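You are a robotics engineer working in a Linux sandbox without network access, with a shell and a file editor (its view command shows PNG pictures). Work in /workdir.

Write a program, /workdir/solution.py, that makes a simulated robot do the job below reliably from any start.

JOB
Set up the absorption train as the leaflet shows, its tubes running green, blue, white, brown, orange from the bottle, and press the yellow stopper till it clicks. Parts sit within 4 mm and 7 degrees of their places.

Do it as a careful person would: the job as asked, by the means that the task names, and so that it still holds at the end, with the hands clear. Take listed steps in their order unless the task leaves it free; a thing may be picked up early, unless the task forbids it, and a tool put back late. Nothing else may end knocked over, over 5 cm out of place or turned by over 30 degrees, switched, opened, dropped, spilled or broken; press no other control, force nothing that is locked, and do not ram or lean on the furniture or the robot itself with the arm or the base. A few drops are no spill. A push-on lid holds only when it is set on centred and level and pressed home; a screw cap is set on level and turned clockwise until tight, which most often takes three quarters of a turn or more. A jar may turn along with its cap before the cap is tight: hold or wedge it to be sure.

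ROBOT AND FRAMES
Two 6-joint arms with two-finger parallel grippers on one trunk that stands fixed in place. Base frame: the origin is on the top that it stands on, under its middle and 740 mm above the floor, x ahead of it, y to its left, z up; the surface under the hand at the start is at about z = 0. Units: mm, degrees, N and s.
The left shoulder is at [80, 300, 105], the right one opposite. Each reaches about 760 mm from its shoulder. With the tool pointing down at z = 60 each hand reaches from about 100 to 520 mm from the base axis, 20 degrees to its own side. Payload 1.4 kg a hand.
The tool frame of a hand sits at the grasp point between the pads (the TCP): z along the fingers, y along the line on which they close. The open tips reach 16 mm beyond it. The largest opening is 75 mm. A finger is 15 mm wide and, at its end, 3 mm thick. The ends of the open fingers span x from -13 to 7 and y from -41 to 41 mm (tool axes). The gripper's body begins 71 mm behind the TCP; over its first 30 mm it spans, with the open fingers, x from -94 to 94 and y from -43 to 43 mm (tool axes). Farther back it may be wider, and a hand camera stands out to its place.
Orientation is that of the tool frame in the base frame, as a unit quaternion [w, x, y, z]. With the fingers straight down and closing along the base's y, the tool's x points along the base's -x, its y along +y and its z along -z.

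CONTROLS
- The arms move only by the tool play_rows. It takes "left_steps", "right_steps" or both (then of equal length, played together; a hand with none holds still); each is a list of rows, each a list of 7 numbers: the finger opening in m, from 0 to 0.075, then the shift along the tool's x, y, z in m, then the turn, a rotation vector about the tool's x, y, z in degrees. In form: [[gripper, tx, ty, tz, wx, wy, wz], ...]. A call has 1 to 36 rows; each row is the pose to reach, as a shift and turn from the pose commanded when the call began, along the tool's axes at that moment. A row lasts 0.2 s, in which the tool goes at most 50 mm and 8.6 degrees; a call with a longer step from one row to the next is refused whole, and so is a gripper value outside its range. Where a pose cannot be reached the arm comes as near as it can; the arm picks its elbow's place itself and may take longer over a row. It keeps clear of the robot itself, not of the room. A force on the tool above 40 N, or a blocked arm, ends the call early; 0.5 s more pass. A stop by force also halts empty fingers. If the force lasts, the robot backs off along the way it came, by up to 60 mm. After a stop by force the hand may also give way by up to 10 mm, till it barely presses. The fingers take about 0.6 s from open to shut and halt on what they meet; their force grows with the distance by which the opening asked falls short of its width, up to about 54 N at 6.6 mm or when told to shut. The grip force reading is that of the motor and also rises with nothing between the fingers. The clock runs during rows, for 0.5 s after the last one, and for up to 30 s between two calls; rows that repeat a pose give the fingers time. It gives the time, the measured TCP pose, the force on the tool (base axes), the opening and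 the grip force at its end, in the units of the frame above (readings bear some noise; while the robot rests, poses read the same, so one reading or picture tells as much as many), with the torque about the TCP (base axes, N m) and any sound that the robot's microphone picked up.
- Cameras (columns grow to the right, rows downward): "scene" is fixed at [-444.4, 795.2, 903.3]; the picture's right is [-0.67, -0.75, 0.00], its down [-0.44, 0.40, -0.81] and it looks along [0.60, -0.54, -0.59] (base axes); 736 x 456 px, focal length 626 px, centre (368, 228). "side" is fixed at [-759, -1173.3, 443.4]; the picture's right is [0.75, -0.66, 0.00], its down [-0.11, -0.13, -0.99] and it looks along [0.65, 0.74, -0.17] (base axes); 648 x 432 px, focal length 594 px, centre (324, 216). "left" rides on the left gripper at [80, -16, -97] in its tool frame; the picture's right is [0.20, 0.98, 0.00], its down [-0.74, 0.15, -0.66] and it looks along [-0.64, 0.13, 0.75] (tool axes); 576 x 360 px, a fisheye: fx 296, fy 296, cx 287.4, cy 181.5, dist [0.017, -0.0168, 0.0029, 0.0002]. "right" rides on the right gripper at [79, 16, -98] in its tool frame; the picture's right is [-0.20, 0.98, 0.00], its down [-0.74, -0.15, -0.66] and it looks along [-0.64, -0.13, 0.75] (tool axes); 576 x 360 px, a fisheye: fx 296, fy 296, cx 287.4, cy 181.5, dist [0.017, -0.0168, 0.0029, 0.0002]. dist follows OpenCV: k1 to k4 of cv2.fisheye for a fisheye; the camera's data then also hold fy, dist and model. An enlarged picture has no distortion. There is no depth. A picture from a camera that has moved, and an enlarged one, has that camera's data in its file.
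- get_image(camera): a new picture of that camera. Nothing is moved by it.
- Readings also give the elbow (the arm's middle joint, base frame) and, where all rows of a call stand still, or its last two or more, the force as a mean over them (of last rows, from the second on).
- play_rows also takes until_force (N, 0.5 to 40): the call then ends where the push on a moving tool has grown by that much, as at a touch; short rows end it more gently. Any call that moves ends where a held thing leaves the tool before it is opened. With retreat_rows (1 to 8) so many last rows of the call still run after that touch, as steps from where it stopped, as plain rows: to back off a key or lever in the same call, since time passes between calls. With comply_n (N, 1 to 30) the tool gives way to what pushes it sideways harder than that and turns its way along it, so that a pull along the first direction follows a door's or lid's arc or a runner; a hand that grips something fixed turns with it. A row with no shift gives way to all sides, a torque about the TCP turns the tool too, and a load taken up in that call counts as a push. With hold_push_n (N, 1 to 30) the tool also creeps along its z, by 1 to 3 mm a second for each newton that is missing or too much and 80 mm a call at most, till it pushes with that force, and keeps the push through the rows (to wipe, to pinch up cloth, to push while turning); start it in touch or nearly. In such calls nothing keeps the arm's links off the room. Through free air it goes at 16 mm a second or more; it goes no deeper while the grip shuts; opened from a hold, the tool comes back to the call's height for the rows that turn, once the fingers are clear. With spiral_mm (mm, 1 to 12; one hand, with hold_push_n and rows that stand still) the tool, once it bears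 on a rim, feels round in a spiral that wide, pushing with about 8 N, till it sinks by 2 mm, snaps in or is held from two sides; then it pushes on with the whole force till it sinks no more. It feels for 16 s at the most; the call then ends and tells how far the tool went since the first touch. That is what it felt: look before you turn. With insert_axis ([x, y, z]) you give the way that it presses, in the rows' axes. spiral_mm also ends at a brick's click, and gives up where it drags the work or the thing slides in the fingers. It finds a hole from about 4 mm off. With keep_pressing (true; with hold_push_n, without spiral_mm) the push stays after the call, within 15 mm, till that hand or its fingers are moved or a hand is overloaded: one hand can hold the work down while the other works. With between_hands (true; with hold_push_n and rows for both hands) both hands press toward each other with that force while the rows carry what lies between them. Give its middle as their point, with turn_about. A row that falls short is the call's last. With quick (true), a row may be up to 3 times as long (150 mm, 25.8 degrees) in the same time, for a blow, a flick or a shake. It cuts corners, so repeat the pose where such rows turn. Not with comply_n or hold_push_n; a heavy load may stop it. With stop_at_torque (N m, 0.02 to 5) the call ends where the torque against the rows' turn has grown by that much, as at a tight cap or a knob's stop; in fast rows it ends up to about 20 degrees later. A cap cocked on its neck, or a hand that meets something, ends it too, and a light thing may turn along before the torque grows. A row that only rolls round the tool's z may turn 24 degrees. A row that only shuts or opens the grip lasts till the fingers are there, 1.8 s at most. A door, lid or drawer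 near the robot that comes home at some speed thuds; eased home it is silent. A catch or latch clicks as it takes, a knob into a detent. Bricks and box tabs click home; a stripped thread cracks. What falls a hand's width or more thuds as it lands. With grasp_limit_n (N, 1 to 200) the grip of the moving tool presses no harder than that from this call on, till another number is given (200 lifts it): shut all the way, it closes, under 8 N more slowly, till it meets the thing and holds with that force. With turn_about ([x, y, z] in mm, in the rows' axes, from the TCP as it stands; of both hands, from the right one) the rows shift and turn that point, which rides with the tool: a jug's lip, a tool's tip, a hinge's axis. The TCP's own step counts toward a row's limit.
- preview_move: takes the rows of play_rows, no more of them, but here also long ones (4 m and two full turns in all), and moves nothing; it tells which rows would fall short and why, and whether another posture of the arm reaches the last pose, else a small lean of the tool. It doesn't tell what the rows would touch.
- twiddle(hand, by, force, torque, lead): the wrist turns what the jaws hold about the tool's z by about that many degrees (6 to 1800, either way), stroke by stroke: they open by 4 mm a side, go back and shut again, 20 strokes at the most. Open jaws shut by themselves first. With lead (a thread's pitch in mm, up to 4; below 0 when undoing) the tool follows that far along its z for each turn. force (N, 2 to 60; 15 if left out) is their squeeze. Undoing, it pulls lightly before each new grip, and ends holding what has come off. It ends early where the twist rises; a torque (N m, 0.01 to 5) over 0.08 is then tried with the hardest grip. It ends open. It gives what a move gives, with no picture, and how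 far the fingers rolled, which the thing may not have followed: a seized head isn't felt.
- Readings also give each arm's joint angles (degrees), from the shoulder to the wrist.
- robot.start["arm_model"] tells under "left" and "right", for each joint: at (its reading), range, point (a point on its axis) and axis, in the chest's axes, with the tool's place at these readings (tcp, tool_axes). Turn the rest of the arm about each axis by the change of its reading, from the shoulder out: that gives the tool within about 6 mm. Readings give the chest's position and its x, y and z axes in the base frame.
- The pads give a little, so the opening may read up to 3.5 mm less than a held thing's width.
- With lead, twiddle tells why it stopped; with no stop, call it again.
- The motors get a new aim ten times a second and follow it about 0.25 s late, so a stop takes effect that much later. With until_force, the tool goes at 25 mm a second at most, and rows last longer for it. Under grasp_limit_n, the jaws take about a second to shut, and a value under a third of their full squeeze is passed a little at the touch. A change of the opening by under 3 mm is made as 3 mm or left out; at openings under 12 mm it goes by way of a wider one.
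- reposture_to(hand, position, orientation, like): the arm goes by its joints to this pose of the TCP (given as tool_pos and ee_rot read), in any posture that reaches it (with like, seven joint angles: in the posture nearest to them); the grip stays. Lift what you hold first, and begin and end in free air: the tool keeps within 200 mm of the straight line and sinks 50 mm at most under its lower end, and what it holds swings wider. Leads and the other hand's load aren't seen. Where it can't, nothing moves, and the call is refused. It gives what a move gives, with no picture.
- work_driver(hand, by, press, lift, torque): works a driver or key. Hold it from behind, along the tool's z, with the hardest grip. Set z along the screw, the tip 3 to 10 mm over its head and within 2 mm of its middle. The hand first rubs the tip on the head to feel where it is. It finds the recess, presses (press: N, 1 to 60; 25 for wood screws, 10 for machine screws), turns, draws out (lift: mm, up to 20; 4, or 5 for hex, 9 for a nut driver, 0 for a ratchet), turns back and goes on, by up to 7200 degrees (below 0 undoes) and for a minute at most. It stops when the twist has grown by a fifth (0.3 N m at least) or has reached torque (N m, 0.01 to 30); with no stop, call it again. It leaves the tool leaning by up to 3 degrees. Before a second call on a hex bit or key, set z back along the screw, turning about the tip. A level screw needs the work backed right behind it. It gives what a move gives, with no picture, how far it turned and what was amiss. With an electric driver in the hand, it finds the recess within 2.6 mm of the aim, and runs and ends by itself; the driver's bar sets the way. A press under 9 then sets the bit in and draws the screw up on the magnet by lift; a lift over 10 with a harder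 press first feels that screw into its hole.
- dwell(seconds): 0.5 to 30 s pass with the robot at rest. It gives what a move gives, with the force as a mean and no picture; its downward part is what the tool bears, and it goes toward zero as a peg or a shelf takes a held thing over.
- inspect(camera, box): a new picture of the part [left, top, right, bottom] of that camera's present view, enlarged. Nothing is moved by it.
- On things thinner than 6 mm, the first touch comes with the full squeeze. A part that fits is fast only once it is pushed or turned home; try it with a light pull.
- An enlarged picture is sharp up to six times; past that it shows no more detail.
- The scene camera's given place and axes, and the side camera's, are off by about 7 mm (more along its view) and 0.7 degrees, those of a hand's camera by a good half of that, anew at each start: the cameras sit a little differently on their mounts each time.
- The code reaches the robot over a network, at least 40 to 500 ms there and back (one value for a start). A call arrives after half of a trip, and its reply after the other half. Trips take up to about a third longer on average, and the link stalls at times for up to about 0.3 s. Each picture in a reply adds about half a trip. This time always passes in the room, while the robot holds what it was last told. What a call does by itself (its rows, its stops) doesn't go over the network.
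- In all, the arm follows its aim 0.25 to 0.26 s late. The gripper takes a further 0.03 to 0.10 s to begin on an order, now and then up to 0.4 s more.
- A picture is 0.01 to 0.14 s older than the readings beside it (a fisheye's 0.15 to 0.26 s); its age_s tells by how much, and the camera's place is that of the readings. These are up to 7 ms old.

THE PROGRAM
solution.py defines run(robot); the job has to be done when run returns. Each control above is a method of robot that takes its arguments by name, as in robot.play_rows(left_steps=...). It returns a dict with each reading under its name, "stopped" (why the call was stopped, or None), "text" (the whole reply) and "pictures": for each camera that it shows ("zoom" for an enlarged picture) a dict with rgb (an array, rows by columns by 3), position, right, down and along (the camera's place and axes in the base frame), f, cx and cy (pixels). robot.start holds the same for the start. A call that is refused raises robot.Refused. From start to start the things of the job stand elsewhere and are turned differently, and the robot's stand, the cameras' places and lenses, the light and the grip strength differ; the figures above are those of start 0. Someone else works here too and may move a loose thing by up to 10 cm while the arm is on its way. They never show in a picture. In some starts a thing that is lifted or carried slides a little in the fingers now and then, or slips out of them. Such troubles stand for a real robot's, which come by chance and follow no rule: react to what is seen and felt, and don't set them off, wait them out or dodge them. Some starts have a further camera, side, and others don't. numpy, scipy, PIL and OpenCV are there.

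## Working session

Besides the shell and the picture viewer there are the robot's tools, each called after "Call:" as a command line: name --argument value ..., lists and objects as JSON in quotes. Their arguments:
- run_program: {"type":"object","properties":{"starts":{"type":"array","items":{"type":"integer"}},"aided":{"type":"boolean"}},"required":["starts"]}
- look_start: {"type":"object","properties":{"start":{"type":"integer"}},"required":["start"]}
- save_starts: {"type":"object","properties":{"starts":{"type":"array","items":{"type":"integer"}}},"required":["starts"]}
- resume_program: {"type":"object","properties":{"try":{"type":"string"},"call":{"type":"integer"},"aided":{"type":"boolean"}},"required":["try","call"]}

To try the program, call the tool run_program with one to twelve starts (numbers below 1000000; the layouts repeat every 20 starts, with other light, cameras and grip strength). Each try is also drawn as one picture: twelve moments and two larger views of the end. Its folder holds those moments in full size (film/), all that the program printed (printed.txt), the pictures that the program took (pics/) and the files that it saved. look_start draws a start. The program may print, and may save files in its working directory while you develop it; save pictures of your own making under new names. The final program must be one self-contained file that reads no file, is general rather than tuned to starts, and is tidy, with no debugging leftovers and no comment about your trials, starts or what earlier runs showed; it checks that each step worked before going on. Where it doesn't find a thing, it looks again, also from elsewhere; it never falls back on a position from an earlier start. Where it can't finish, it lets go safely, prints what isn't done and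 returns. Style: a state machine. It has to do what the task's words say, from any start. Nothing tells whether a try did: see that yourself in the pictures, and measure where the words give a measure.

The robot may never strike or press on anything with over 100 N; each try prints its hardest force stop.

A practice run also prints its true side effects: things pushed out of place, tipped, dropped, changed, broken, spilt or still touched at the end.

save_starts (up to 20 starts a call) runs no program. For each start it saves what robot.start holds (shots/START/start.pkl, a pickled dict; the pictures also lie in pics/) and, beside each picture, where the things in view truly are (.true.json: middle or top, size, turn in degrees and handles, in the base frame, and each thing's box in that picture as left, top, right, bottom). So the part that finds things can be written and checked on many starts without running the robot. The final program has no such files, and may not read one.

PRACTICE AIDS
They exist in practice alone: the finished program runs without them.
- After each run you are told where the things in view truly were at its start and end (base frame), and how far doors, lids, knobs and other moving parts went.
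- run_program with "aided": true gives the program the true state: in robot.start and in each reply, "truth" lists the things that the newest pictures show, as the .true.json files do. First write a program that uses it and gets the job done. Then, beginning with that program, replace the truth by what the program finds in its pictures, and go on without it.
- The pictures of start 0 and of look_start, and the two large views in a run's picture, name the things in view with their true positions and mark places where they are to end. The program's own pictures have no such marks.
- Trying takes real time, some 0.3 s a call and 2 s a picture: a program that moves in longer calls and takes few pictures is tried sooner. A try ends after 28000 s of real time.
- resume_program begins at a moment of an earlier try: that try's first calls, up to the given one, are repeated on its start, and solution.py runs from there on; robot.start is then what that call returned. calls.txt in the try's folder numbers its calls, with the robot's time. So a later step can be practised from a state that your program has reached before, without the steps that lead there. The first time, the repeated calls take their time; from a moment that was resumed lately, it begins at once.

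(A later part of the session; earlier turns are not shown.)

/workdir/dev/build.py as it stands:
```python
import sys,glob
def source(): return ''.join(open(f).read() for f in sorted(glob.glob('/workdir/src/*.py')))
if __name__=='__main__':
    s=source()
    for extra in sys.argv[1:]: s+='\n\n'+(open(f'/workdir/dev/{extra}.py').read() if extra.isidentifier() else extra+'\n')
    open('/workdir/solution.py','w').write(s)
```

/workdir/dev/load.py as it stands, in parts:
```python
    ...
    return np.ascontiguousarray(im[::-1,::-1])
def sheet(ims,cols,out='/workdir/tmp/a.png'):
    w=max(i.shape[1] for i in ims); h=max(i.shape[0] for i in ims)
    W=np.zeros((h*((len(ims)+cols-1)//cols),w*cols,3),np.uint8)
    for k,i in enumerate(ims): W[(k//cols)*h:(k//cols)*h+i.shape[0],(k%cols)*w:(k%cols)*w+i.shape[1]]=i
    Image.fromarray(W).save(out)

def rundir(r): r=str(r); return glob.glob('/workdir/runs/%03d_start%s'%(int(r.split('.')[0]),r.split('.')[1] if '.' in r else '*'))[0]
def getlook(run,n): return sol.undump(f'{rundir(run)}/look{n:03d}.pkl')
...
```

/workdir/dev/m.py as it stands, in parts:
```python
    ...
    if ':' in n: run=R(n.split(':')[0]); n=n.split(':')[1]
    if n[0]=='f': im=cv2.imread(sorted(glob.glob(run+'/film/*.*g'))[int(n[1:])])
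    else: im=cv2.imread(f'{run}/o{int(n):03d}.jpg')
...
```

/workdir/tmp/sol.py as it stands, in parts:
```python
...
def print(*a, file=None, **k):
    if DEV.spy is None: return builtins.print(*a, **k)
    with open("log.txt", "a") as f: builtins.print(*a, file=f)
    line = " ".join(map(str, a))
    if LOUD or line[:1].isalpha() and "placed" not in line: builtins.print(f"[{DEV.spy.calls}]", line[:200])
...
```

Call:
run_program --starts '[44,45,46,47,48,49,50,51,52,53,56,60]'

```text
start 44: the program ran to its end; ended at 214 s after 107 calls; force stops 1, the hardest at 43 N; side effects: none; picture: runs/045_start44/film.png
truly, at the start (base frame, mm): absorption rack middle [264.0, 55.0, 41.0], turned -90.0 degrees; two-necked bottle middle [224.0, 374.0, 64.0], turned -88.0 degrees; green absorption tube middle [348.0, 333.0, 63.0], turned -88.0 degrees; blue absorption tube middle [341.0, 470.0, 63.0], turned -87.0 degrees; white absorption tube middle [349.0, 288.0, 63.0], turned -87.0 degrees; brown absorption tube middle [343.0, 424.0, 63.0], turned -87.0 degrees; orange absorption tube middle [344.0, 378.0, 63.0], turned -88.0 degrees; glass bridge middle [220.0, -202.0, 30.0], turned -90.0 degrees; glass bridge middle [220.0, -318.0, 30.0], turned -90.0 degrees; glass bridge middle [280.0, -202.0, 30.0], turned -90.0 degrees; glass bridge middle [280.0, -318.0, 30.0], turned -90.0 degrees; glass bridge middle [340.0, -202.0, 30.0], turned -90.0 degrees; guard tube middle [400.0, -310.0, 49.0], turned -90.0 degrees; dropping funnel middle [400.0, -210.0, 57.0], turned -90.0 degrees; funnel stopper middle [340.0, -318.0, 21.0], turned 90.0 degrees; bridge tray middle [305.0, -260.0, 9.0], turned -90.0 degrees
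truly, at the end (base frame, mm): absorption rack middle [264.0, 55.0, 41.0], turned -90.0 degrees; two-necked bottle middle [263.0, 181.0, 77.0], turned -90.0 degrees; green absorption tube middle [341.0, 358.0, 98.0], turned -84.0 degrees; blue absorption tube middle [343.0, 472.0, 63.0], turned -87.0 degrees; white absorption tube middle [352.0, 286.0, 63.0], turned -87.0 degrees; brown absorption tube middle [344.0, 425.0, 63.0], turned -87.0 degrees; orange absorption tube middle [346.0, 381.0, 63.0], turned -87.0 degrees; glass bridge middle [220.0, -202.0, 30.0], turned -90.0 degrees; glass bridge middle [220.0, -318.0, 30.0], turned -90.0 degrees; glass bridge middle [280.0, -202.0, 30.0], turned -90.0 degrees; glass bridge middle [280.0, -318.0, 30.0], turned -90.0 degrees; glass bridge middle [340.0, -202.0, 30.0], turned -90.0 degrees; guard tube middle [400.0, -310.0, 49.0], turned -90.0 degrees; dropping funnel middle [400.0, -210.0, 57.0], turned -90.0 degrees; funnel stopper middle [340.0, -318.0, 21.0], turned 90.0 degrees; absorption tube tray middle [296.0, 377.0, 27.0], turned -87.0 degrees
insert: the green tube doesn't go in
carry: the left arm was held back
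carry: the left arm was held back
carry: the left arm was stopped on its way
put_back: the left arm was held back
carry: no clear way for the left arm
carry: no clear way for the left arm
carry: no clear way for the left arm
put_back: no clear way for the left arm
put_back: no clear way for the left arm
put_back: no clear way for the left arm
Not done: placing the green tube, placing the blue tube, placing the white tube, placing the brown tube, placing the orange tube, placing the green-blue bridge, placing the white-brown bridge, placing the bottle-green bridge, placing the blue-white bridge, placing the brown-orange bridge, placing the guard tube, placing the funnel, placing the stopper, pressing the stopper

start 45: the program ran to its end; ended at 743 s after 492 calls; force stops 0; side effects: none; picture: runs/045_start45/film.png
truly, at the start (base frame, mm): absorption rack middle [252.0, 16.0, 41.0], turned -92.0 degrees; two-necked bottle middle [231.0, 332.0, 64.0], turned -90.0 degrees; green absorption tube middle [352.0, 286.0, 63.0], turned -90.0 degrees; blue absorption tube middle [353.0, 424.0, 63.0], turned -90.0 degrees; white absorption tube middle [352.0, 240.0, 63.0], turned -90.0 degrees; brown absorption tube middle [353.0, 377.0, 63.0], turned -90.0 degrees; orange absorption tube middle [352.0, 332.0, 63.0], turned -90.0 degrees; glass bridge middle [220.0, -252.0, 30.0], turned -90.0 degrees; glass bridge middle [220.0, -368.0, 30.0], turned -90.0 degrees; glass bridge middle [280.0, -252.0, 30.0], turned -90.0 degrees; glass bridge middle [280.0, -368.0, 30.0], turned -90.0 degrees; glass bridge middle [340.0, -252.0, 30.0], turned -90.0 degrees; guard tube middle [400.0, -360.0, 49.0], turned -90.0 degrees; dropping funnel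 middle [400.0, -260.0, 57.0], turned -90.0 degrees; funnel stopper middle [340.0, -368.0, 21.0], turned 90.0 degrees; absorption tube tray middle [301.0, 332.0, 27.0], turned -90.0 degrees
truly, at the end (base frame, mm): absorption rack middle [252.0, 16.0, 41.0], turned -92.0 degrees; two-necked bottle middle [257.0, 141.0, 77.0], turned -93.0 degrees; green absorption tube middle [254.0, 91.0, 76.0], turned -92.0 degrees; blue absorption tube middle [252.0, 41.0, 76.0], turned -92.0 degrees; white absorption tube middle [251.0, -9.0, 76.0], turned -92.0 degrees; brown absorption tube middle [248.0, -59.0, 76.0], turned -92.0 degrees; orange absorption tube middle [247.0, -109.0, 76.0], turned -92.0 degrees; glass bridge middle [236.0, 117.0, 150.0], turned -93.0 degrees; glass bridge middle [272.0, 65.0, 150.0], turned 87.0 degrees; glass bridge middle [232.0, 17.0, 150.0], turned -92.0 degrees; glass bridge middle [268.0, -34.0, 151.0], turned 87.0 degrees; glass bridge middle [228.0, -82.0, 150.0], turned -91.0 degrees; guard tube middle [266.0, -108.0, 169.0], turned -91.0 degrees; dropping funnel middle [276.0, 139.0, 177.0], turned -91.0 degrees; funnel stopper middle [276.0, 139.0, 233.0], turned 89.0 degrees; absorption tube tray middle [301.0, 332.0, 27.0], turned -90.0 degrees

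start 46: the program ran to its end; ended at 694 s after 475 calls; force stops 0; side effects: none; picture: runs/045_start46/film.png
truly, at the start (base frame, mm): absorption rack middle [263.0, 101.0, 41.0], turned -94.0 degrees; two-necked bottle middle [239.0, 433.0, 64.0], turned -88.0 degrees; green absorption tube middle [361.0, 390.0, 63.0], turned -88.0 degrees; blue absorption tube middle [357.0, 528.0, 63.0], turned -88.0 degrees; white absorption tube middle [363.0, 344.0, 63.0], turned -88.0 degrees; brown absorption tube middle [359.0, 482.0, 63.0], turned -88.0 degrees; orange absorption tube middle [360.0, 436.0, 63.0], turned -88.0 degrees; glass bridge middle [220.0, -152.0, 30.0], turned -90.0 degrees; glass bridge middle [220.0, -268.0, 30.0], turned -90.0 degrees; glass bridge middle [280.0, -152.0, 30.0], turned -90.0 degrees; glass bridge middle [280.0, -268.0, 30.0], turned -90.0 degrees; glass bridge middle [340.0, -152.0, 30.0], turned -90.0 degrees; guard tube middle [400.0, -260.0, 49.0], turned -90.0 degrees; dropping funnel middle [400.0, -160.0, 57.0], turned -90.0 degrees; funnel stopper middle [340.0, -268.0, 21.0], turned 90.0 degrees; bridge tray middle [305.0, -210.0, 9.0], turned -90.0 degrees
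truly, at the end (base frame, mm): absorption rack middle [263.0, 101.0, 41.0], turned -94.0 degrees; two-necked bottle middle [272.0, 226.0, 77.0], turned -94.0 degrees; green absorption tube middle [269.0, 176.0, 76.0], turned -94.0 degrees; blue absorption tube middle [265.0, 126.0, 76.0], turned -94.0 degrees; white absorption tube middle [261.0, 76.0, 76.0], turned -94.0 degrees; brown absorption tube middle [258.0, 27.0, 76.0], turned -94.0 degrees; orange absorption tube middle [254.0, -23.0, 76.0], turned -94.0 degrees; glass bridge middle [251.0, 202.0, 150.0], turned -94.0 degrees; glass bridge middle [287.0, 150.0, 150.0], turned -94.0 degrees; glass bridge middle [245.0, 104.0, 151.0], turned -94.0 degrees; glass bridge middle [280.0, 51.0, 150.0], turned -94.0 degrees; glass bridge middle [238.0, 5.0, 151.0], turned -94.0 degrees; guard tube middle [275.0, -22.0, 169.0], turned -97.0 degrees; dropping funnel middle [292.0, 224.0, 177.0], turned -94.0 degrees; funnel stopper middle [292.0, 224.0, 233.0], turned 86.0 degrees; absorption tube tray middle [309.0, 435.0, 27.0], turned -88.0 degrees

start 47: the program ran to its end; ended at 857 s after 495 calls; force stops 0; side effects: none; picture: runs/045_start47/film.png
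truly, at the start (base frame, mm): absorption rack middle [268.0, 158.0, 41.0], turned -96.0 degrees; two-necked bottle middle [222.0, 478.0, 64.0], turned -92.0 degrees; green absorption tube middle [342.0, 429.0, 63.0], turned -92.0 degrees; blue absorption tube middle [345.0, 566.0, 63.0], turned -92.0 degrees; white absorption tube middle [340.0, 383.0, 63.0], turned -92.0 degrees; brown absorption tube middle [344.0, 520.0, 63.0], turned -92.0 degrees; orange absorption tube middle [343.0, 474.0, 63.0], turned -92.0 degrees; glass bridge middle [220.0, -102.0, 30.0], turned -90.0 degrees; glass bridge middle [220.0, -218.0, 30.0], turned -90.0 degrees; glass bridge middle [280.0, -102.0, 30.0], turned -90.0 degrees; glass bridge middle [280.0, -218.0, 30.0], turned -90.0 degrees; glass bridge middle [340.0, -102.0, 30.0], turned -90.0 degrees; guard tube middle [400.0, -210.0, 49.0], turned -90.0 degrees; dropping funnel middle [400.0, -110.0, 57.0], turned -90.0 degrees; funnel stopper middle [340.0, -218.0, 21.0], turned 90.0 degrees; bridge tray middle [305.0, -160.0, 9.0], turned -90.0 degrees
truly, at the end (base frame, mm): absorption rack middle [268.0, 158.0, 41.0], turned -96.0 degrees; two-necked bottle middle [281.0, 283.0, 77.0], turned -96.0 degrees; green absorption tube middle [276.0, 233.0, 76.0], turned -96.0 degrees; blue absorption tube middle [270.0, 183.0, 76.0], turned -96.0 degrees; white absorption tube middle [265.0, 133.0, 76.0], turned -96.0 degrees; brown absorption tube middle [260.0, 84.0, 76.0], turned -96.0 degrees; orange absorption tube middle [255.0, 34.0, 76.0], turned -96.0 degrees; glass bridge middle [260.0, 260.0, 150.0], turned -95.0 degrees; glass bridge middle [293.0, 207.0, 150.0], turned -97.0 degrees; glass bridge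 middle [249.0, 161.0, 150.0], turned -95.0 degrees; glass bridge middle [282.0, 108.0, 150.0], turned -98.0 degrees; glass bridge middle [238.0, 62.0, 150.0], turned -94.0 degrees; guard tube middle [275.0, 35.0, 169.0], turned -99.0 degrees; dropping funnel middle [301.0, 281.0, 177.0], turned -96.0 degrees; funnel stopper middle [301.0, 281.0, 233.0], turned 80.0 degrees; absorption tube tray middle [292.0, 476.0, 27.0], turned -92.0 degrees

start 48: the program ran to its end; ended at 1044 s after 629 calls; force stops 0; side effects: none; picture: runs/045_start48/film.png
truly, at the start (base frame, mm): absorption rack middle [213.0, -35.0, 41.0], turned -86.0 degrees; two-necked bottle middle [186.0, 289.0, 64.0], turned -91.0 degrees; green absorption tube middle [305.0, 240.0, 63.0], turned -89.0 degrees; blue absorption tube middle [301.0, 378.0, 63.0], turned -88.0 degrees; white absorption tube middle [307.0, 194.0, 63.0], turned -88.0 degrees; brown absorption tube middle [303.0, 332.0, 63.0], turned -88.0 degrees; orange absorption tube middle [302.0, 286.0, 63.0], turned -88.0 degrees; glass bridge middle [170.0, -302.0, 30.0], turned -90.0 degrees; glass bridge middle [170.0, -418.0, 30.0], turned -90.0 degrees; glass bridge middle [230.0, -302.0, 30.0], turned -90.0 degrees; glass bridge middle [230.0, -418.0, 30.0], turned -90.0 degrees; glass bridge middle [290.0, -302.0, 30.0], turned -90.0 degrees; guard tube middle [350.0, -410.0, 49.0], turned -90.0 degrees; dropping funnel middle [350.0, -310.0, 57.0], turned -90.0 degrees; funnel stopper middle [290.0, -418.0, 21.0], turned 90.0 degrees; absorption tube tray middle [253.0, 285.0, 27.0], turned -88.0 degrees
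truly, at the end (base frame, mm): absorption rack middle [213.0, -35.0, 41.0], turned -86.0 degrees; two-necked bottle middle [204.0, 90.0, 77.0], turned -86.0 degrees; green absorption tube middle [208.0, 40.0, 76.0], turned -86.0 degrees; blue absorption tube middle [211.0, -10.0, 76.0], turned -86.0 degrees; white absorption tube middle [215.0, -60.0, 76.0], turned -86.0 degrees; brown absorption tube middle [218.0, -109.0, 76.0], turned -86.0 degrees; orange absorption tube middle [221.0, -159.0, 76.0], turned -86.0 degrees; glass bridge middle [187.0, 64.0, 150.0], turned -87.0 degrees; glass bridge middle [229.0, 17.0, 150.0], turned 94.0 degrees; glass bridge middle [194.0, -34.0, 151.0], turned -86.0 degrees; glass bridge middle [236.0, -82.0, 150.0], turned 94.0 degrees; glass bridge middle [201.0, -135.0, 151.0], turned -86.0 degrees; guard tube middle [241.0, -157.0, 169.0], turned -85.0 degrees; dropping funnel middle [234.0, 89.0, 178.0], turned -85.0 degrees; funnel stopper middle [249.0, 85.0, 233.0], turned 138.0 degrees; bridge tray middle [255.0, -360.0, 9.0], turned -90.0 degrees
insert: the orange tube doesn't go home
insert: the orange tube doesn't go home
insert: the orange tube doesn't go home
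insert: the orange tube doesn't go home
grasp: the fingers didn't close on the stopper
approach: the stopper isn't where it was
approach: the stopper isn't where it was
grasp: the stopper isn't between the fingers
approach: the stopper isn't where it was
approach: the stopper isn't where it was
approach: the stopper isn't where it was
approach: the stopper isn't where it was
Not done: pressing the stopper

start 49: the program ran to its end; ended at 873 s after 510 calls; force stops 0; side effects: none; picture: runs/045_start49/film.png
truly, at the start (base frame, mm): absorption rack middle [314.0, 145.0, 41.0], turned -91.0 degrees; two-necked bottle middle [261.0, 494.0, 64.0], turned -90.0 degrees; green absorption tube middle [382.0, 448.0, 63.0], turned -90.0 degrees; blue absorption tube middle [382.0, 586.0, 63.0], turned -90.0 degrees; white absorption tube middle [381.0, 402.0, 63.0], turned -90.0 degrees; brown absorption tube middle [382.0, 540.0, 63.0], turned -90.0 degrees; orange absorption tube middle [382.0, 494.0, 63.0], turned -90.0 degrees; glass bridge middle [269.0, -106.0, 30.0], turned -92.0 degrees; glass bridge middle [265.0, -222.0, 30.0], turned -92.0 degrees; glass bridge middle [329.0, -109.0, 30.0], turned -92.0 degrees; glass bridge middle [325.0, -225.0, 30.0], turned -92.0 degrees; glass bridge middle [389.0, -111.0, 30.0], turned -92.0 degrees; guard tube middle [445.0, -221.0, 49.0], turned -92.0 degrees; dropping funnel middle [449.0, -121.0, 57.0], turned -92.0 degrees; funnel stopper middle [385.0, -227.0, 21.0], turned 88.0 degrees; bridge tray middle [352.0, -167.0, 9.0], turned -92.0 degrees
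truly, at the end (base frame, mm): absorption rack middle [314.0, 145.0, 41.0], turned -91.0 degrees; two-necked bottle middle [315.0, 270.0, 77.0], turned -91.0 degrees; green absorption tube middle [315.0, 220.0, 76.0], turned -91.0 degrees; blue absorption tube middle [314.0, 170.0, 76.0], turned -91.0 degrees; white absorption tube middle [314.0, 120.0, 76.0], turned -91.0 degrees; brown absorption tube middle [313.0, 70.0, 76.0], turned -91.0 degrees; orange absorption tube middle [313.0, 20.0, 76.0], turned -91.0 degrees; glass bridge middle [296.0, 246.0, 150.0], turned -91.0 degrees; glass bridge middle [334.0, 195.0, 150.0], turned -90.0 degrees; glass bridge middle [296.0, 146.0, 150.0], turned -90.0 degrees; glass bridge middle [333.0, 95.0, 150.0], turned -91.0 degrees; glass bridge middle [294.0, 46.0, 150.0], turned -91.0 degrees; guard tube middle [331.0, 22.0, 169.0], turned -90.0 degrees; dropping funnel middle [335.0, 270.0, 177.0], turned -92.0 degrees; funnel stopper middle [335.0, 270.0, 233.0], turned 88.0 degrees; absorption tube tray middle [331.0, 494.0, 27.0], turned -90.0 degrees

start 50: the program ran to its end; ended at 695 s after 521 calls; force stops 0; side effects: none; picture: runs/045_start50/film.png
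truly, at the start (base frame, mm): absorption rack middle [313.0, 59.0, 41.0], turned -86.0 degrees; two-necked bottle middle [284.0, 371.0, 64.0], turned -87.0 degrees; green absorption tube middle [408.0, 331.0, 63.0], turned -87.0 degrees; blue absorption tube middle [401.0, 468.0, 63.0], turned -87.0 degrees; white absorption tube middle [410.0, 285.0, 63.0], turned -87.0 degrees; brown absorption tube middle [403.0, 422.0, 63.0], turned -87.0 degrees; orange absorption tube middle [406.0, 376.0, 63.0], turned -87.0 degrees; glass bridge middle [270.0, -202.0, 30.0], turned -90.0 degrees; glass bridge middle [270.0, -318.0, 30.0], turned -90.0 degrees; glass bridge middle [330.0, -202.0, 30.0], turned -90.0 degrees; glass bridge middle [330.0, -318.0, 30.0], turned -90.0 degrees; glass bridge middle [390.0, -202.0, 30.0], turned -90.0 degrees; guard tube middle [450.0, -310.0, 49.0], turned -90.0 degrees; dropping funnel middle [450.0, -210.0, 57.0], turned -90.0 degrees; funnel stopper middle [390.0, -318.0, 21.0], turned 90.0 degrees; bridge tray middle [355.0, -260.0, 9.0], turned -90.0 degrees
truly, at the end (base frame, mm): absorption rack middle [313.0, 59.0, 41.0], turned -86.0 degrees; two-necked bottle middle [304.0, 184.0, 77.0], turned -86.0 degrees; green absorption tube middle [308.0, 134.0, 76.0], turned -86.0 degrees; blue absorption tube middle [311.0, 84.0, 76.0], turned -86.0 degrees; white absorption tube middle [315.0, 34.0, 76.0], turned -86.0 degrees; brown absorption tube middle [319.0, -16.0, 76.0], turned -86.0 degrees; orange absorption tube middle [323.0, -66.0, 76.0], turned -86.0 degrees; glass bridge middle [287.0, 158.0, 151.0], turned -84.0 degrees; glass bridge middle [329.0, 111.0, 150.0], turned 93.0 degrees; glass bridge middle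 [295.0, 58.0, 150.0], turned -85.0 degrees; glass bridge middle [337.0, 11.0, 150.0], turned -86.0 degrees; glass bridge middle [302.0, -41.0, 150.0], turned -85.0 degrees; guard tube middle [343.0, -62.0, 169.0], turned -83.0 degrees; dropping funnel middle [323.0, 185.0, 177.0], turned -90.0 degrees; funnel stopper middle [323.0, 185.0, 233.0], turned 91.0 degrees; absorption tube tray middle [354.0, 374.0, 27.0], turned -87.0 degrees
insert: the green tube doesn't go in

start 51: the program ran to its end; ended at 437 s after 265 calls; force stops 0; side effects: none; picture: runs/045_start51/film.png
truly, at the start (base frame, mm): absorption rack middle [256.0, 162.0, 41.0], turned -86.0 degrees; two-necked bottle middle [235.0, 480.0, 64.0], turned -90.0 degrees; green absorption tube middle [356.0, 434.0, 63.0], turned -90.0 degrees; blue absorption tube middle [356.0, 572.0, 63.0], turned -90.0 degrees; white absorption tube middle [356.0, 388.0, 63.0], turned -90.0 degrees; brown absorption tube middle [356.0, 526.0, 63.0], turned -90.0 degrees; orange absorption tube middle [356.0, 480.0, 63.0], turned -90.0 degrees; glass bridge middle [220.0, -102.0, 30.0], turned -90.0 degrees; glass bridge middle [220.0, -218.0, 30.0], turned -90.0 degrees; glass bridge middle [280.0, -102.0, 30.0], turned -90.0 degrees; glass bridge middle [280.0, -218.0, 30.0], turned -90.0 degrees; glass bridge middle [340.0, -102.0, 30.0], turned -90.0 degrees; guard tube middle [400.0, -210.0, 49.0], turned -90.0 degrees; dropping funnel middle [400.0, -110.0, 57.0], turned -90.0 degrees; funnel stopper middle [340.0, -218.0, 21.0], turned 90.0 degrees; absorption tube tray middle [305.0, 480.0, 27.0], turned -90.0 degrees
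truly, at the end (base frame, mm): absorption rack middle [256.0, 162.0, 41.0], turned -86.0 degrees; two-necked bottle middle [247.0, 286.0, 77.0], turned -86.0 degrees; green absorption tube middle [250.0, 237.0, 76.0], turned -86.0 degrees; blue absorption tube middle [254.0, 187.0, 76.0], turned -86.0 degrees; white absorption tube middle [356.0, 387.0, 63.0], turned -88.0 degrees; brown absorption tube middle [356.0, 526.0, 63.0], turned -90.0 degrees; orange absorption tube middle [356.0, 480.0, 63.0], turned -90.0 degrees; glass bridge middle [220.0, -102.0, 30.0], turned -90.0 degrees; glass bridge middle [220.0, -218.0, 30.0], turned -90.0 degrees; glass bridge middle [280.0, -102.0, 30.0], turned -90.0 degrees; glass bridge middle [280.0, -218.0, 30.0], turned -90.0 degrees; glass bridge middle [340.0, -102.0, 30.0], turned -90.0 degrees; guard tube middle [400.0, -210.0, 49.0], turned -90.0 degrees; dropping funnel middle [400.0, -110.0, 57.0], turned -90.0 degrees; funnel stopper middle [340.0, -218.0, 21.0], turned 90.0 degrees; absorption tube tray middle [305.0, 480.0, 27.0], turned -90.0 degrees
insert: the white tube doesn't go in
insert: the white tube doesn't go in
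insert: the white tube doesn't go in
insert: the white tube doesn't go in
put_back: the white tube doesn't go back
insert: the white tube doesn't go in
insert: the white tube doesn't go in
insert: the white tube doesn't go in
put_back: the white tube doesn't go back
put_back: the white tube doesn't go back
put_back: the white tube doesn't go back
Not done: placing the white tube, placing the brown tube, placing the orange tube, placing the green-blue bridge, placing the white-brown bridge, placing the bottle-green bridge, placing the blue-white bridge, placing the brown-orange bridge, placing the guard tube, placing the funnel, placing the stopper, pressing the stopper

start 52: the program ran to its end; ended at 715 s after 501 calls; force stops 0; side effects: none; picture: runs/045_start52/film.png
truly, at the start (base frame, mm): absorption rack middle [306.0, 105.0, 41.0], turned -90.0 degrees; two-necked bottle middle [289.0, 435.0, 64.0], turned -89.0 degrees; green absorption tube middle [411.0, 391.0, 63.0], turned -89.0 degrees; blue absorption tube middle [409.0, 529.0, 63.0], turned -89.0 degrees; white absorption tube middle [412.0, 345.0, 63.0], turned -89.0 degrees; brown absorption tube middle [409.0, 483.0, 63.0], turned -89.0 degrees; orange absorption tube middle [410.0, 437.0, 63.0], turned -89.0 degrees; glass bridge middle [270.0, -152.0, 30.0], turned -90.0 degrees; glass bridge middle [270.0, -268.0, 30.0], turned -90.0 degrees; glass bridge middle [330.0, -152.0, 30.0], turned -90.0 degrees; glass bridge middle [330.0, -268.0, 30.0], turned -90.0 degrees; glass bridge middle [390.0, -152.0, 30.0], turned -90.0 degrees; guard tube middle [450.0, -260.0, 49.0], turned -90.0 degrees; dropping funnel middle [450.0, -160.0, 57.0], turned -90.0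 degrees; funnel stopper middle [390.0, -268.0, 21.0], turned 90.0 degrees; bridge tray middle [355.0, -210.0, 9.0], turned -90.0 degrees
truly, at the end (base frame, mm): absorption rack middle [306.0, 105.0, 41.0], turned -90.0 degrees; two-necked bottle middle [307.0, 230.0, 77.0], turned -90.0 degrees; green absorption tube middle [307.0, 180.0, 76.0], turned -90.0 degrees; blue absorption tube middle [307.0, 130.0, 76.0], turned -90.0 degrees; white absorption tube middle [307.0, 80.0, 76.0], turned -90.0 degrees; brown absorption tube middle [306.0, 30.0, 76.0], turned -90.0 degrees; orange absorption tube middle [306.0, -19.0, 76.0], turned -90.0 degrees; glass bridge middle [287.0, 205.0, 150.0], turned -91.0 degrees; glass bridge middle [325.0, 156.0, 151.0], turned -89.0 degrees; glass bridge middle [288.0, 106.0, 151.0], turned -89.0 degrees; glass bridge middle [326.0, 56.0, 150.0], turned -91.0 degrees; glass bridge middle [287.0, 7.0, 150.0], turned -90.0 degrees; guard tube middle [326.0, -17.0, 169.0], turned -91.0 degrees; dropping funnel middle [327.0, 230.0, 177.0], turned -92.0 degrees; funnel stopper middle [327.0, 230.0, 233.0], turned 85.0 degrees; absorption tube tray middle [359.0, 436.0, 27.0], turned -89.0 degrees

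start 53: the program ran to its end; ended at 693 s after 506 calls; force stops 0; side effects: none; picture: runs/045_start53/film.png
truly, at the start (base frame, mm): absorption rack middle [316.0, 47.0, 41.0], turned -88.0 degrees; two-necked bottle middle [285.0, 380.0, 64.0], turned -90.0 degrees; green absorption tube middle [406.0, 334.0, 63.0], turned -90.0 degrees; blue absorption tube middle [406.0, 472.0, 63.0], turned -90.0 degrees; white absorption tube middle [406.0, 288.0, 63.0], turned -90.0 degrees; brown absorption tube middle [406.0, 426.0, 63.0], turned -90.0 degrees; orange absorption tube middle [406.0, 380.0, 63.0], turned -90.0 degrees; glass bridge middle [270.0, -202.0, 30.0], turned -90.0 degrees; glass bridge middle [270.0, -318.0, 30.0], turned -90.0 degrees; glass bridge middle [330.0, -202.0, 30.0], turned -90.0 degrees; glass bridge middle [330.0, -318.0, 30.0], turned -90.0 degrees; glass bridge middle [390.0, -202.0, 30.0], turned -90.0 degrees; guard tube middle [450.0, -310.0, 49.0], turned -90.0 degrees; dropping funnel middle [450.0, -210.0, 57.0], turned -90.0 degrees; funnel stopper middle [390.0, -318.0, 21.0], turned 90.0 degrees; bridge tray middle [355.0, -260.0, 9.0], turned -90.0 degrees
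truly, at the end (base frame, mm): absorption rack middle [316.0, 47.0, 41.0], turned -88.0 degrees; two-necked bottle middle [312.0, 172.0, 77.0], turned -88.0 degrees; green absorption tube middle [314.0, 122.0, 76.0], turned -88.0 degrees; blue absorption tube middle [316.0, 72.0, 76.0], turned -88.0 degrees; white absorption tube middle [318.0, 22.0, 76.0], turned -88.0 degrees; brown absorption tube middle [319.0, -28.0, 76.0], turned -88.0 degrees; orange absorption tube middle [321.0, -78.0, 76.0], turned -88.0 degrees; glass bridge middle [294.0, 146.0, 150.0], turned -89.0 degrees; glass bridge middle [333.0, 98.0, 150.0], turned -87.0 degrees; glass bridge middle [297.0, 47.0, 150.0], turned -87.0 degrees; glass bridge middle [339.0, -2.0, 150.0], turned -87.0 degrees; glass bridge middle [302.0, -52.0, 151.0], turned -88.0 degrees; guard tube middle [342.0, -74.0, 169.0], turned -87.0 degrees; dropping funnel middle [331.0, 173.0, 177.0], turned -86.0 degrees; funnel stopper middle [331.0, 173.0, 233.0], turned 92.0 degrees; absorption tube tray middle [355.0, 380.0, 27.0], turned -90.0 degrees

start 56: the program ran to its end; ended at 702 s after 518 calls; force stops 0; side effects: none; picture: runs/045_start56/film.png
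truly, at the start (base frame, mm): absorption rack middle [301.0, 172.0, 41.0], turned -92.0 degrees; two-necked bottle middle [262.0, 483.0, 64.0], turned -91.0 degrees; green absorption tube middle [382.0, 434.0, 63.0], turned -91.0 degrees; blue absorption tube middle [385.0, 572.0, 63.0], turned -91.0 degrees; white absorption tube middle [381.0, 388.0, 63.0], turned -91.0 degrees; brown absorption tube middle [384.0, 526.0, 63.0], turned -91.0 degrees; orange absorption tube middle [383.0, 480.0, 63.0], turned -91.0 degrees; glass bridge middle [270.0, -102.0, 30.0], turned -90.0 degrees; glass bridge middle [270.0, -218.0, 30.0], turned -90.0 degrees; glass bridge middle [330.0, -102.0, 30.0], turned -90.0 degrees; glass bridge middle [330.0, -218.0, 30.0], turned -90.0 degrees; glass bridge middle [390.0, -102.0, 30.0], turned -90.0 degrees; guard tube middle [450.0, -210.0, 49.0], turned -90.0 degrees; dropping funnel middle [450.0, -110.0, 57.0], turned -90.0 degrees; funnel stopper middle [390.0, -218.0, 21.0], turned 90.0 degrees; bridge tray middle [355.0, -160.0, 9.0], turned -90.0 degrees
truly, at the end (base frame, mm): absorption rack middle [301.0, 172.0, 41.0], turned -92.0 degrees; two-necked bottle middle [306.0, 297.0, 77.0], turned -92.0 degrees; green absorption tube middle [304.0, 247.0, 76.0], turned -92.0 degrees; blue absorption tube middle [302.0, 197.0, 76.0], turned -92.0 degrees; white absorption tube middle [300.0, 147.0, 76.0], turned -92.0 degrees; brown absorption tube middle [298.0, 97.0, 76.0], turned -92.0 degrees; orange absorption tube middle [297.0, 48.0, 76.0], turned -92.0 degrees; glass bridge middle [286.0, 273.0, 150.0], turned -93.0 degrees; glass bridge middle [321.0, 222.0, 150.0], turned -93.0 degrees; glass bridge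 middle [280.0, 173.0, 150.0], turned -92.0 degrees; glass bridge middle [317.0, 122.0, 151.0], turned -92.0 degrees; glass bridge middle [278.0, 74.0, 150.0], turned -90.0 degrees; guard tube middle [317.0, 49.0, 169.0], turned -93.0 degrees; dropping funnel middle [325.0, 296.0, 177.0], turned -93.0 degrees; funnel stopper middle [325.0, 296.0, 233.0], turned 85.0 degrees; absorption tube tray middle [332.0, 481.0, 27.0], turned -91.0 degrees
insert: the bottle-green bridge doesn't go in

start 60: the program ran to its end; ended at 708 s after 508 calls; force stops 0; side effects: none; picture: runs/045_start60/film.png
truly, at the start (base frame, mm): absorption rack middle [319.0, 65.0, 41.0], turned -92.0 degrees; two-necked bottle middle [265.0, 389.0, 64.0], turned -88.0 degrees; green absorption tube middle [388.0, 348.0, 63.0], turned -88.0 degrees; blue absorption tube middle [382.0, 486.0, 63.0], turned -88.0 degrees; white absorption tube middle [390.0, 302.0, 63.0], turned -88.0 degrees; brown absorption tube middle [384.0, 440.0, 63.0], turned -88.0 degrees; orange absorption tube middle [386.0, 394.0, 63.0], turned -88.0 degrees; glass bridge middle [270.0, -202.0, 30.0], turned -90.0 degrees; glass bridge middle [270.0, -318.0, 30.0], turned -90.0 degrees; glass bridge middle [330.0, -202.0, 30.0], turned -90.0 degrees; glass bridge middle [330.0, -318.0, 30.0], turned -90.0 degrees; glass bridge middle [390.0, -202.0, 30.0], turned -90.0 degrees; guard tube middle [450.0, -310.0, 49.0], turned -90.0 degrees; dropping funnel middle [450.0, -210.0, 57.0], turned -90.0 degrees; funnel stopper middle [390.0, -318.0, 21.0], turned 90.0 degrees; bridge tray middle [355.0, -260.0, 9.0], turned -90.0 degrees
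truly, at the end (base frame, mm): absorption rack middle [319.0, 65.0, 41.0], turned -92.0 degrees; two-necked bottle middle [324.0, 190.0, 77.0], turned -92.0 degrees; green absorption tube middle [322.0, 140.0, 76.0], turned -92.0 degrees; blue absorption tube middle [320.0, 90.0, 76.0], turned -92.0 degrees; white absorption tube middle [318.0, 40.0, 76.0], turned -92.0 degrees; brown absorption tube middle [315.0, -10.0, 76.0], turned -92.0 degrees; orange absorption tube middle [314.0, -60.0, 76.0], turned -92.0 degrees; glass bridge middle [304.0, 166.0, 150.0], turned -92.0 degrees; glass bridge middle [340.0, 114.0, 150.0], turned 87.0 degrees; glass bridge middle [299.0, 66.0, 150.0], turned -92.0 degrees; glass bridge middle [335.0, 14.0, 150.0], turned -93.0 degrees; glass bridge middle [295.0, -33.0, 150.0], turned -91.0 degrees; guard tube middle [334.0, -59.0, 169.0], turned -90.0 degrees; dropping funnel middle [344.0, 189.0, 177.0], turned -92.0 degrees; funnel stopper middle [344.0, 189.0, 233.0], turned 84.0 degrees; absorption tube tray middle [335.0, 392.0, 27.0], turned -88.0 degrees
```

View /workdir/runs/045_start44/film.png

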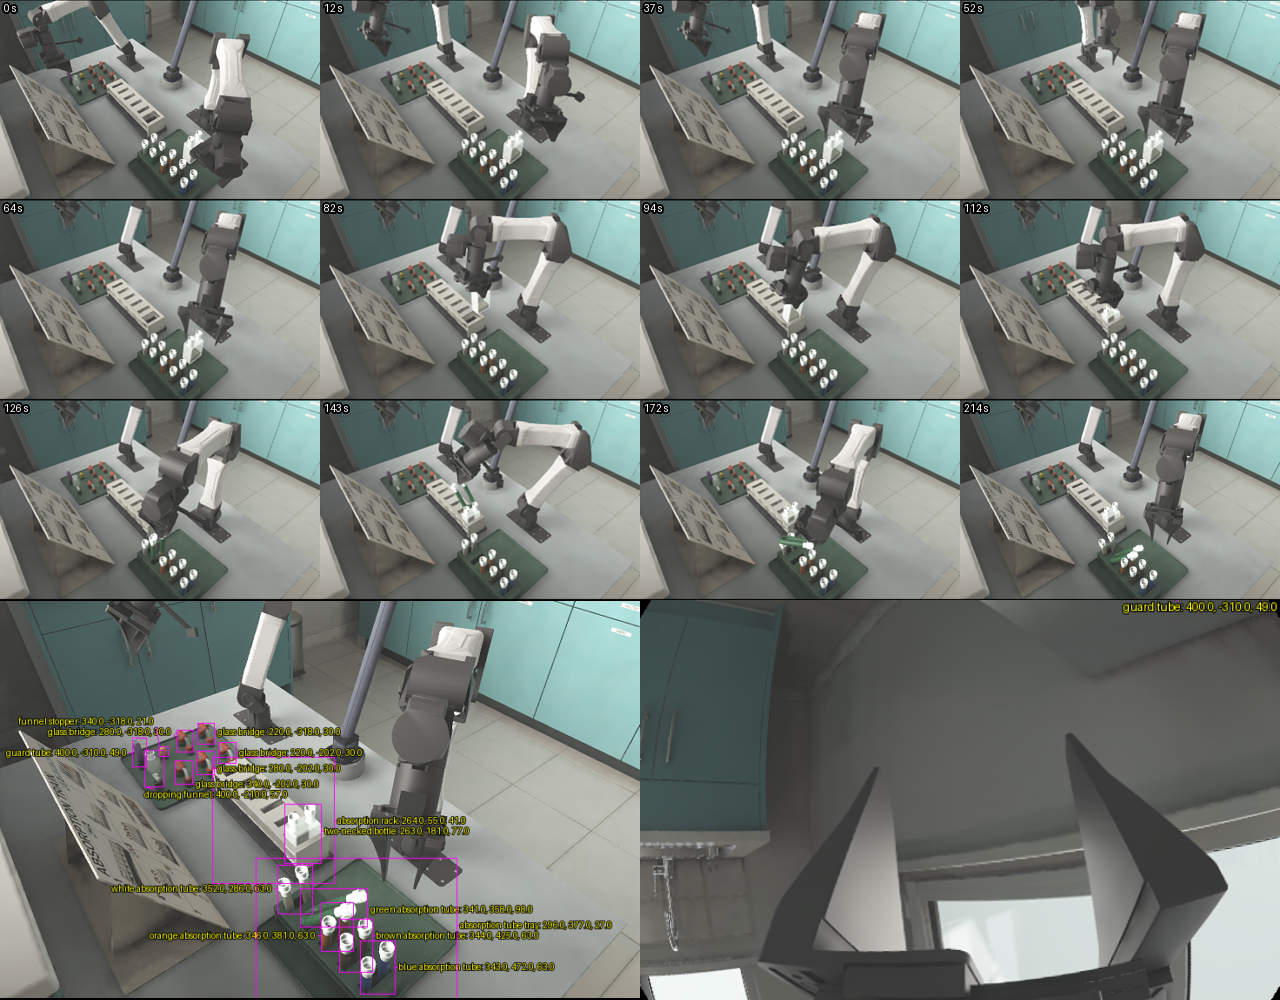

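```bash
cd /workdir; ls runs/045_start44 runs/045_start44/pics | head -70; sed -n 70,107p runs/045_start44/calls.txt | tr '\n' ';'
```

```text
runs/045_start44:
calls.txt
film
film.png
pics
printed.txt
solution.py

runs/045_start44/pics:
000_left.json
000_left.png
000_right.json
000_right.png
000_scene.json
000_scene.png
000_side.json
000_side.png
006_left.json
006_left.png
010_left.json
010_left.png
013_left.json
013_left.png
017_left.json
017_left.png
020_left.json
020_left.png
024_left.json
024_left.png
027_left.json
027_left.png
032_right.json
032_right.png
036_right.json
036_right.png
040_right.json
040_right.png
044_right.json
044_right.png
049_zoom.json
049_zoom.png
054_zoom.json
054_zoom.png
059_zoom.json
059_zoom.png
063_left.json
063_left.png
066_left.json
066_left.png
070_left.json
070_left.png
083_left.json
083_left.png
089_zoom.json
089_zoom.png
093_zoom.json
093_zoom.png
096_zoom.json
096_zoom.png
102_zoom.json
102_zoom.png
106_left.json
106_left.png
109_left.json
109_left.png
70 111.5 s play_rows;71 112.3 s play_rows;72 112.3 s inspect;73 117.5 s play_rows;74 118.3 s play_rows;75 118.4 s inspect;76 120.2 s play_rows;77 121.0 s play_rows;78 121.0 s inspect;79 122.4 s play_rows;80 123.8 s play_rows;81 125.7 s play_rows;82 126.5 s play_rows;83 126.6 s inspect;84 135.2 s play_rows;85 135.9 s play_rows;86 136.0 s get_image;87 138.0 s play_rows;88 138.8 s play_rows;89 138.9 s get_image;90 141.6 s play_rows;91 142.9 s play_rows;92 144.3 s play_rows;93 145.7 s play_rows;94 147.0 s play_rows;95 149.2 s play_rows;96 153.0 s play_rows;97 154.2 s play_rows;98 160.3 s play_rows;99 162.1 s play_rows;100 165.5 s play_rows;101 171.8 s play_rows;102 173.0 s play_rows;103 205.9 s play_rows;104 207.1 s play_rows;105 208.5 s play_rows;106 210.1 s play_rows;107 213.8 s play_rows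;
```

```bash
cd /workdir && cat > dev/p.py <<'E'
import sys,glob,cv2,numpy as np
# usage: p.py RUN cols height names...  (raw pictures by number prefix; f3 = film)
R=lambda r:glob.glob('/workdir/runs/%03d_start%s'%(int(r.split('.')[0]),r.split('.')[1]))[0]; run=R(sys.argv[1]); cols=int(sys.argv[2]); H=int(sys.argv[3]); ims=[]
for n in sys.argv[4:]:
    if ':' in n: run=R(n.split(':')[0]); n=n.split(':')[1]
    if n[0]=='f': im=cv2.imread(sorted(glob.glob(run+'/film/*.*g'))[int(n[1:])])
    else: im=cv2.imread(glob.glob(f'{run}/pics/{int(n):03d}_*.png')[0])[::-1,::-1]
    im=cv2.resize(im,None,fx=H/im.shape[0],fy=H/im.shape[0],interpolation=cv2.INTER_AREA); cv2.putText(im,n,(3,14),0,0.5,(0,255,255),1,cv2.LINE_AA); ims.append(im)
rows=[np.hstack(ims[k:k+cols]) for k in range(0,len(ims),cols)]; w=max(r.shape[1] for r in rows)
cv2.imwrite('/workdir/tmp/a.png',np.vstack([np.pad(r,((0,0),(0,w-r.shape[1]),(0,0))) for r in rows]))
E
python3 dev/p.py 45.44 3 400 93 96 102 106 109 f9; ls runs/045_start51/pics/*.png | tail -32 | xargs -n1 basename | tr '\n' ' '
```

```text
131_left.png 134_left.png 142_left.png 147_zoom.png 151_zoom.png 154_zoom.png 158_zoom.png 162_left.png 165_left.png 173_left.png 178_zoom.png 182_zoom.png 185_zoom.png 190_zoom.png 194_left.png 197_left.png 203_left.png 207_left.png 213_left.png 216_left.png 224_left.png 227_left.png 235_left.png 244_left.png 247_left.png 254_left.png 258_left.png 265_left.png 268_left.png 279_left.png 288_left.png 297_left.png 
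```

View /workdir/tmp/a.png

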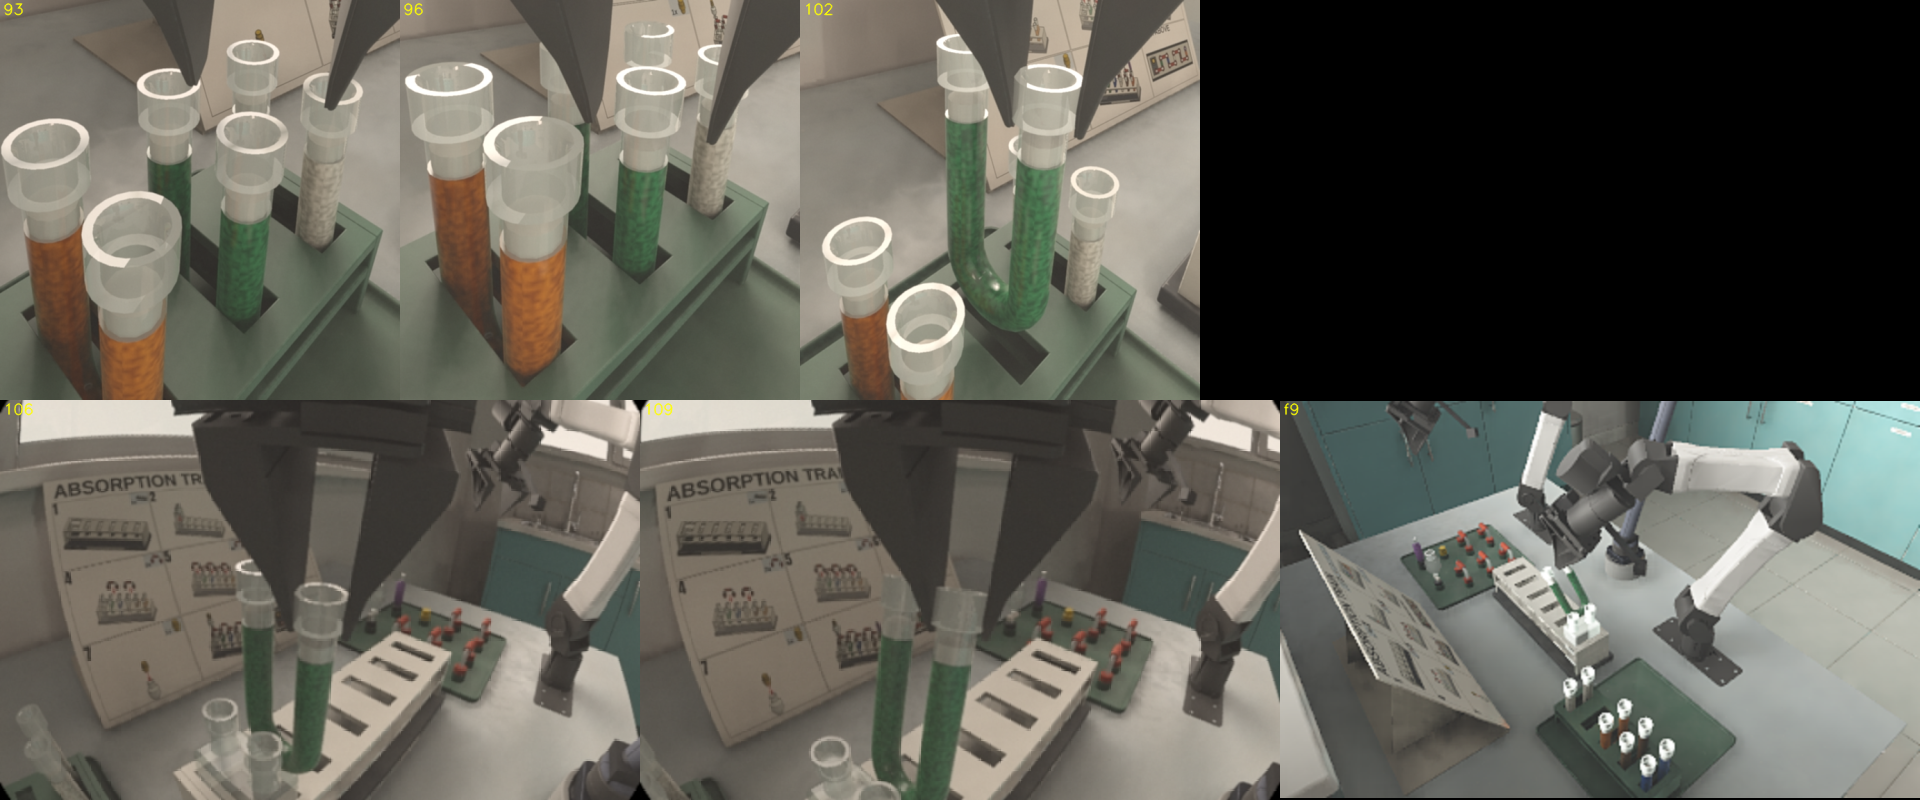

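```bash
cd /workdir && awk '/== carry green tube/{p=1} /== release green tube/{p=0} p' runs/037_start24/log.txt | cut -c1-150; grep "grasp az" runs/037_start24/log.txt | head -3; python3 - <<'E'
import json
for n in (106,109):
    d=json.load(open(f'/workdir/runs/045_start44/pics/{n}_left.json')); print(d['position'],d['along'])
E
python3 dev/build.py tail
```

```text
== carry green tube call 88 t=172.8
  (89) l n=26 at [206.4 168.4 221.7] lag [ 2.3 -3.7  9.  -2.  -2.  -0.2] F [-1.8  0.3  3.3] w 19.4 g 55.3   
  (90) l n=1 at [206.4 168.4 221.7] lag [ 2.3 -3.7  9.  -2.  -2.  -0.2] F [-1.   0.2  4.7] w 19.4 g 54.6   
    [91] l rack 0.78 d=[ 0.1 -1.6 -0.2 -0.2 -0.1 -0.1]
    [91] l green tube 0.76 d=[ 0.3  0.2 -0.   0.1 -0.2  0.5]
== insert green tube call 91 t=183.2
  (92) l n=5 at [225.4 140.9 203.1] lag [-3.9  2.1 -2.1  0.2  0.5 -0. ] F [-0.5  0.4 -0.7] w 19.4 g 55.6   
  (93) l n=1 at [225.3 140.9 203.1] lag [-4.   2.1 -2.1  0.2  0.5 -0. ] F [ 0.5  1.2 -1.8] w 19.4 g 54.5   
    [94] l rack 0.72 d=[ 0.9  0.8  1.   0.3 -0.2 -0. ]
    [94] l green tube 0.74 d=[ 0.1  0.2  0.1  0.1 -0.1  0.4]
  (95) l n=4 at [230.6 136.2 200.2] lag [-2.1  0.6 -0.9  0.4  0.8  0.1] F [ 0.4  0.5 -0.1] w 19.4 g 54.6   
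  (96) l n=3 at [231.1 136.4 200.1] lag [-1.6  0.8 -1.7  0.5  0.7  0.3] F [ 0.8 -0.3  1.3] w 19.4 g 54.9   
  (97) l n=3 at [230.5 136.5 200.9] lag [-1.8  1.1 -1.8  0.7  0.7 -0. ] F [-0.2 -0.7 -0.7] w 19.4 g 55.0   
  (98) l n=3 at [230.  136.7 201.1] lag [-2.4  1.5 -2.   0.6  0.6 -0. ] F [ 0.7 -0.7 -0.6] w 19.4 g 55.2   
  (99) l n=7 at [230.4 136.1 179.3] lag [-2.2  1.4  1.2  0.3  0.3  0.1] F [ 1.9 -0.9  2.8] w 19.4 g 54.9   
  in 45.1
  (100) l n=7 at [230.1 136.9 134.8] lag [-2.5  2.3  6.8 -0.2 -0.   0.5] F [-0.9  0.6  7.6] w 19.4 g 55.3   
  (101) l n=1 at [230.1 136.9 134.8] lag [-2.5  2.3  6.8 -0.2  0.1  0.5] F [-0.5 -0.8  6.6] w 19.4 g 55.1   
    [102] l rack 0.75 d=[ 0.4 -0.1  0.3 -0.1 -0.1  0. ]
    [102] l green tube 0.73 d=[-0.6  0.1  0.1  0.1  0.3  0.1]
  home 0.7
   grasp az 2 tilt 10 point [ 0.  0. 86.]
   grasp az -52 tilt 24 point [  0. -19. 113.]
   grasp az -13 tilt 24 point [  0. -19. 113.]
[148.7, 250.4, 274.2] [0.5959, -0.7383, -0.316]
[167.3, 213.5, 274.5] [0.588, -0.7351, -0.3375]
```

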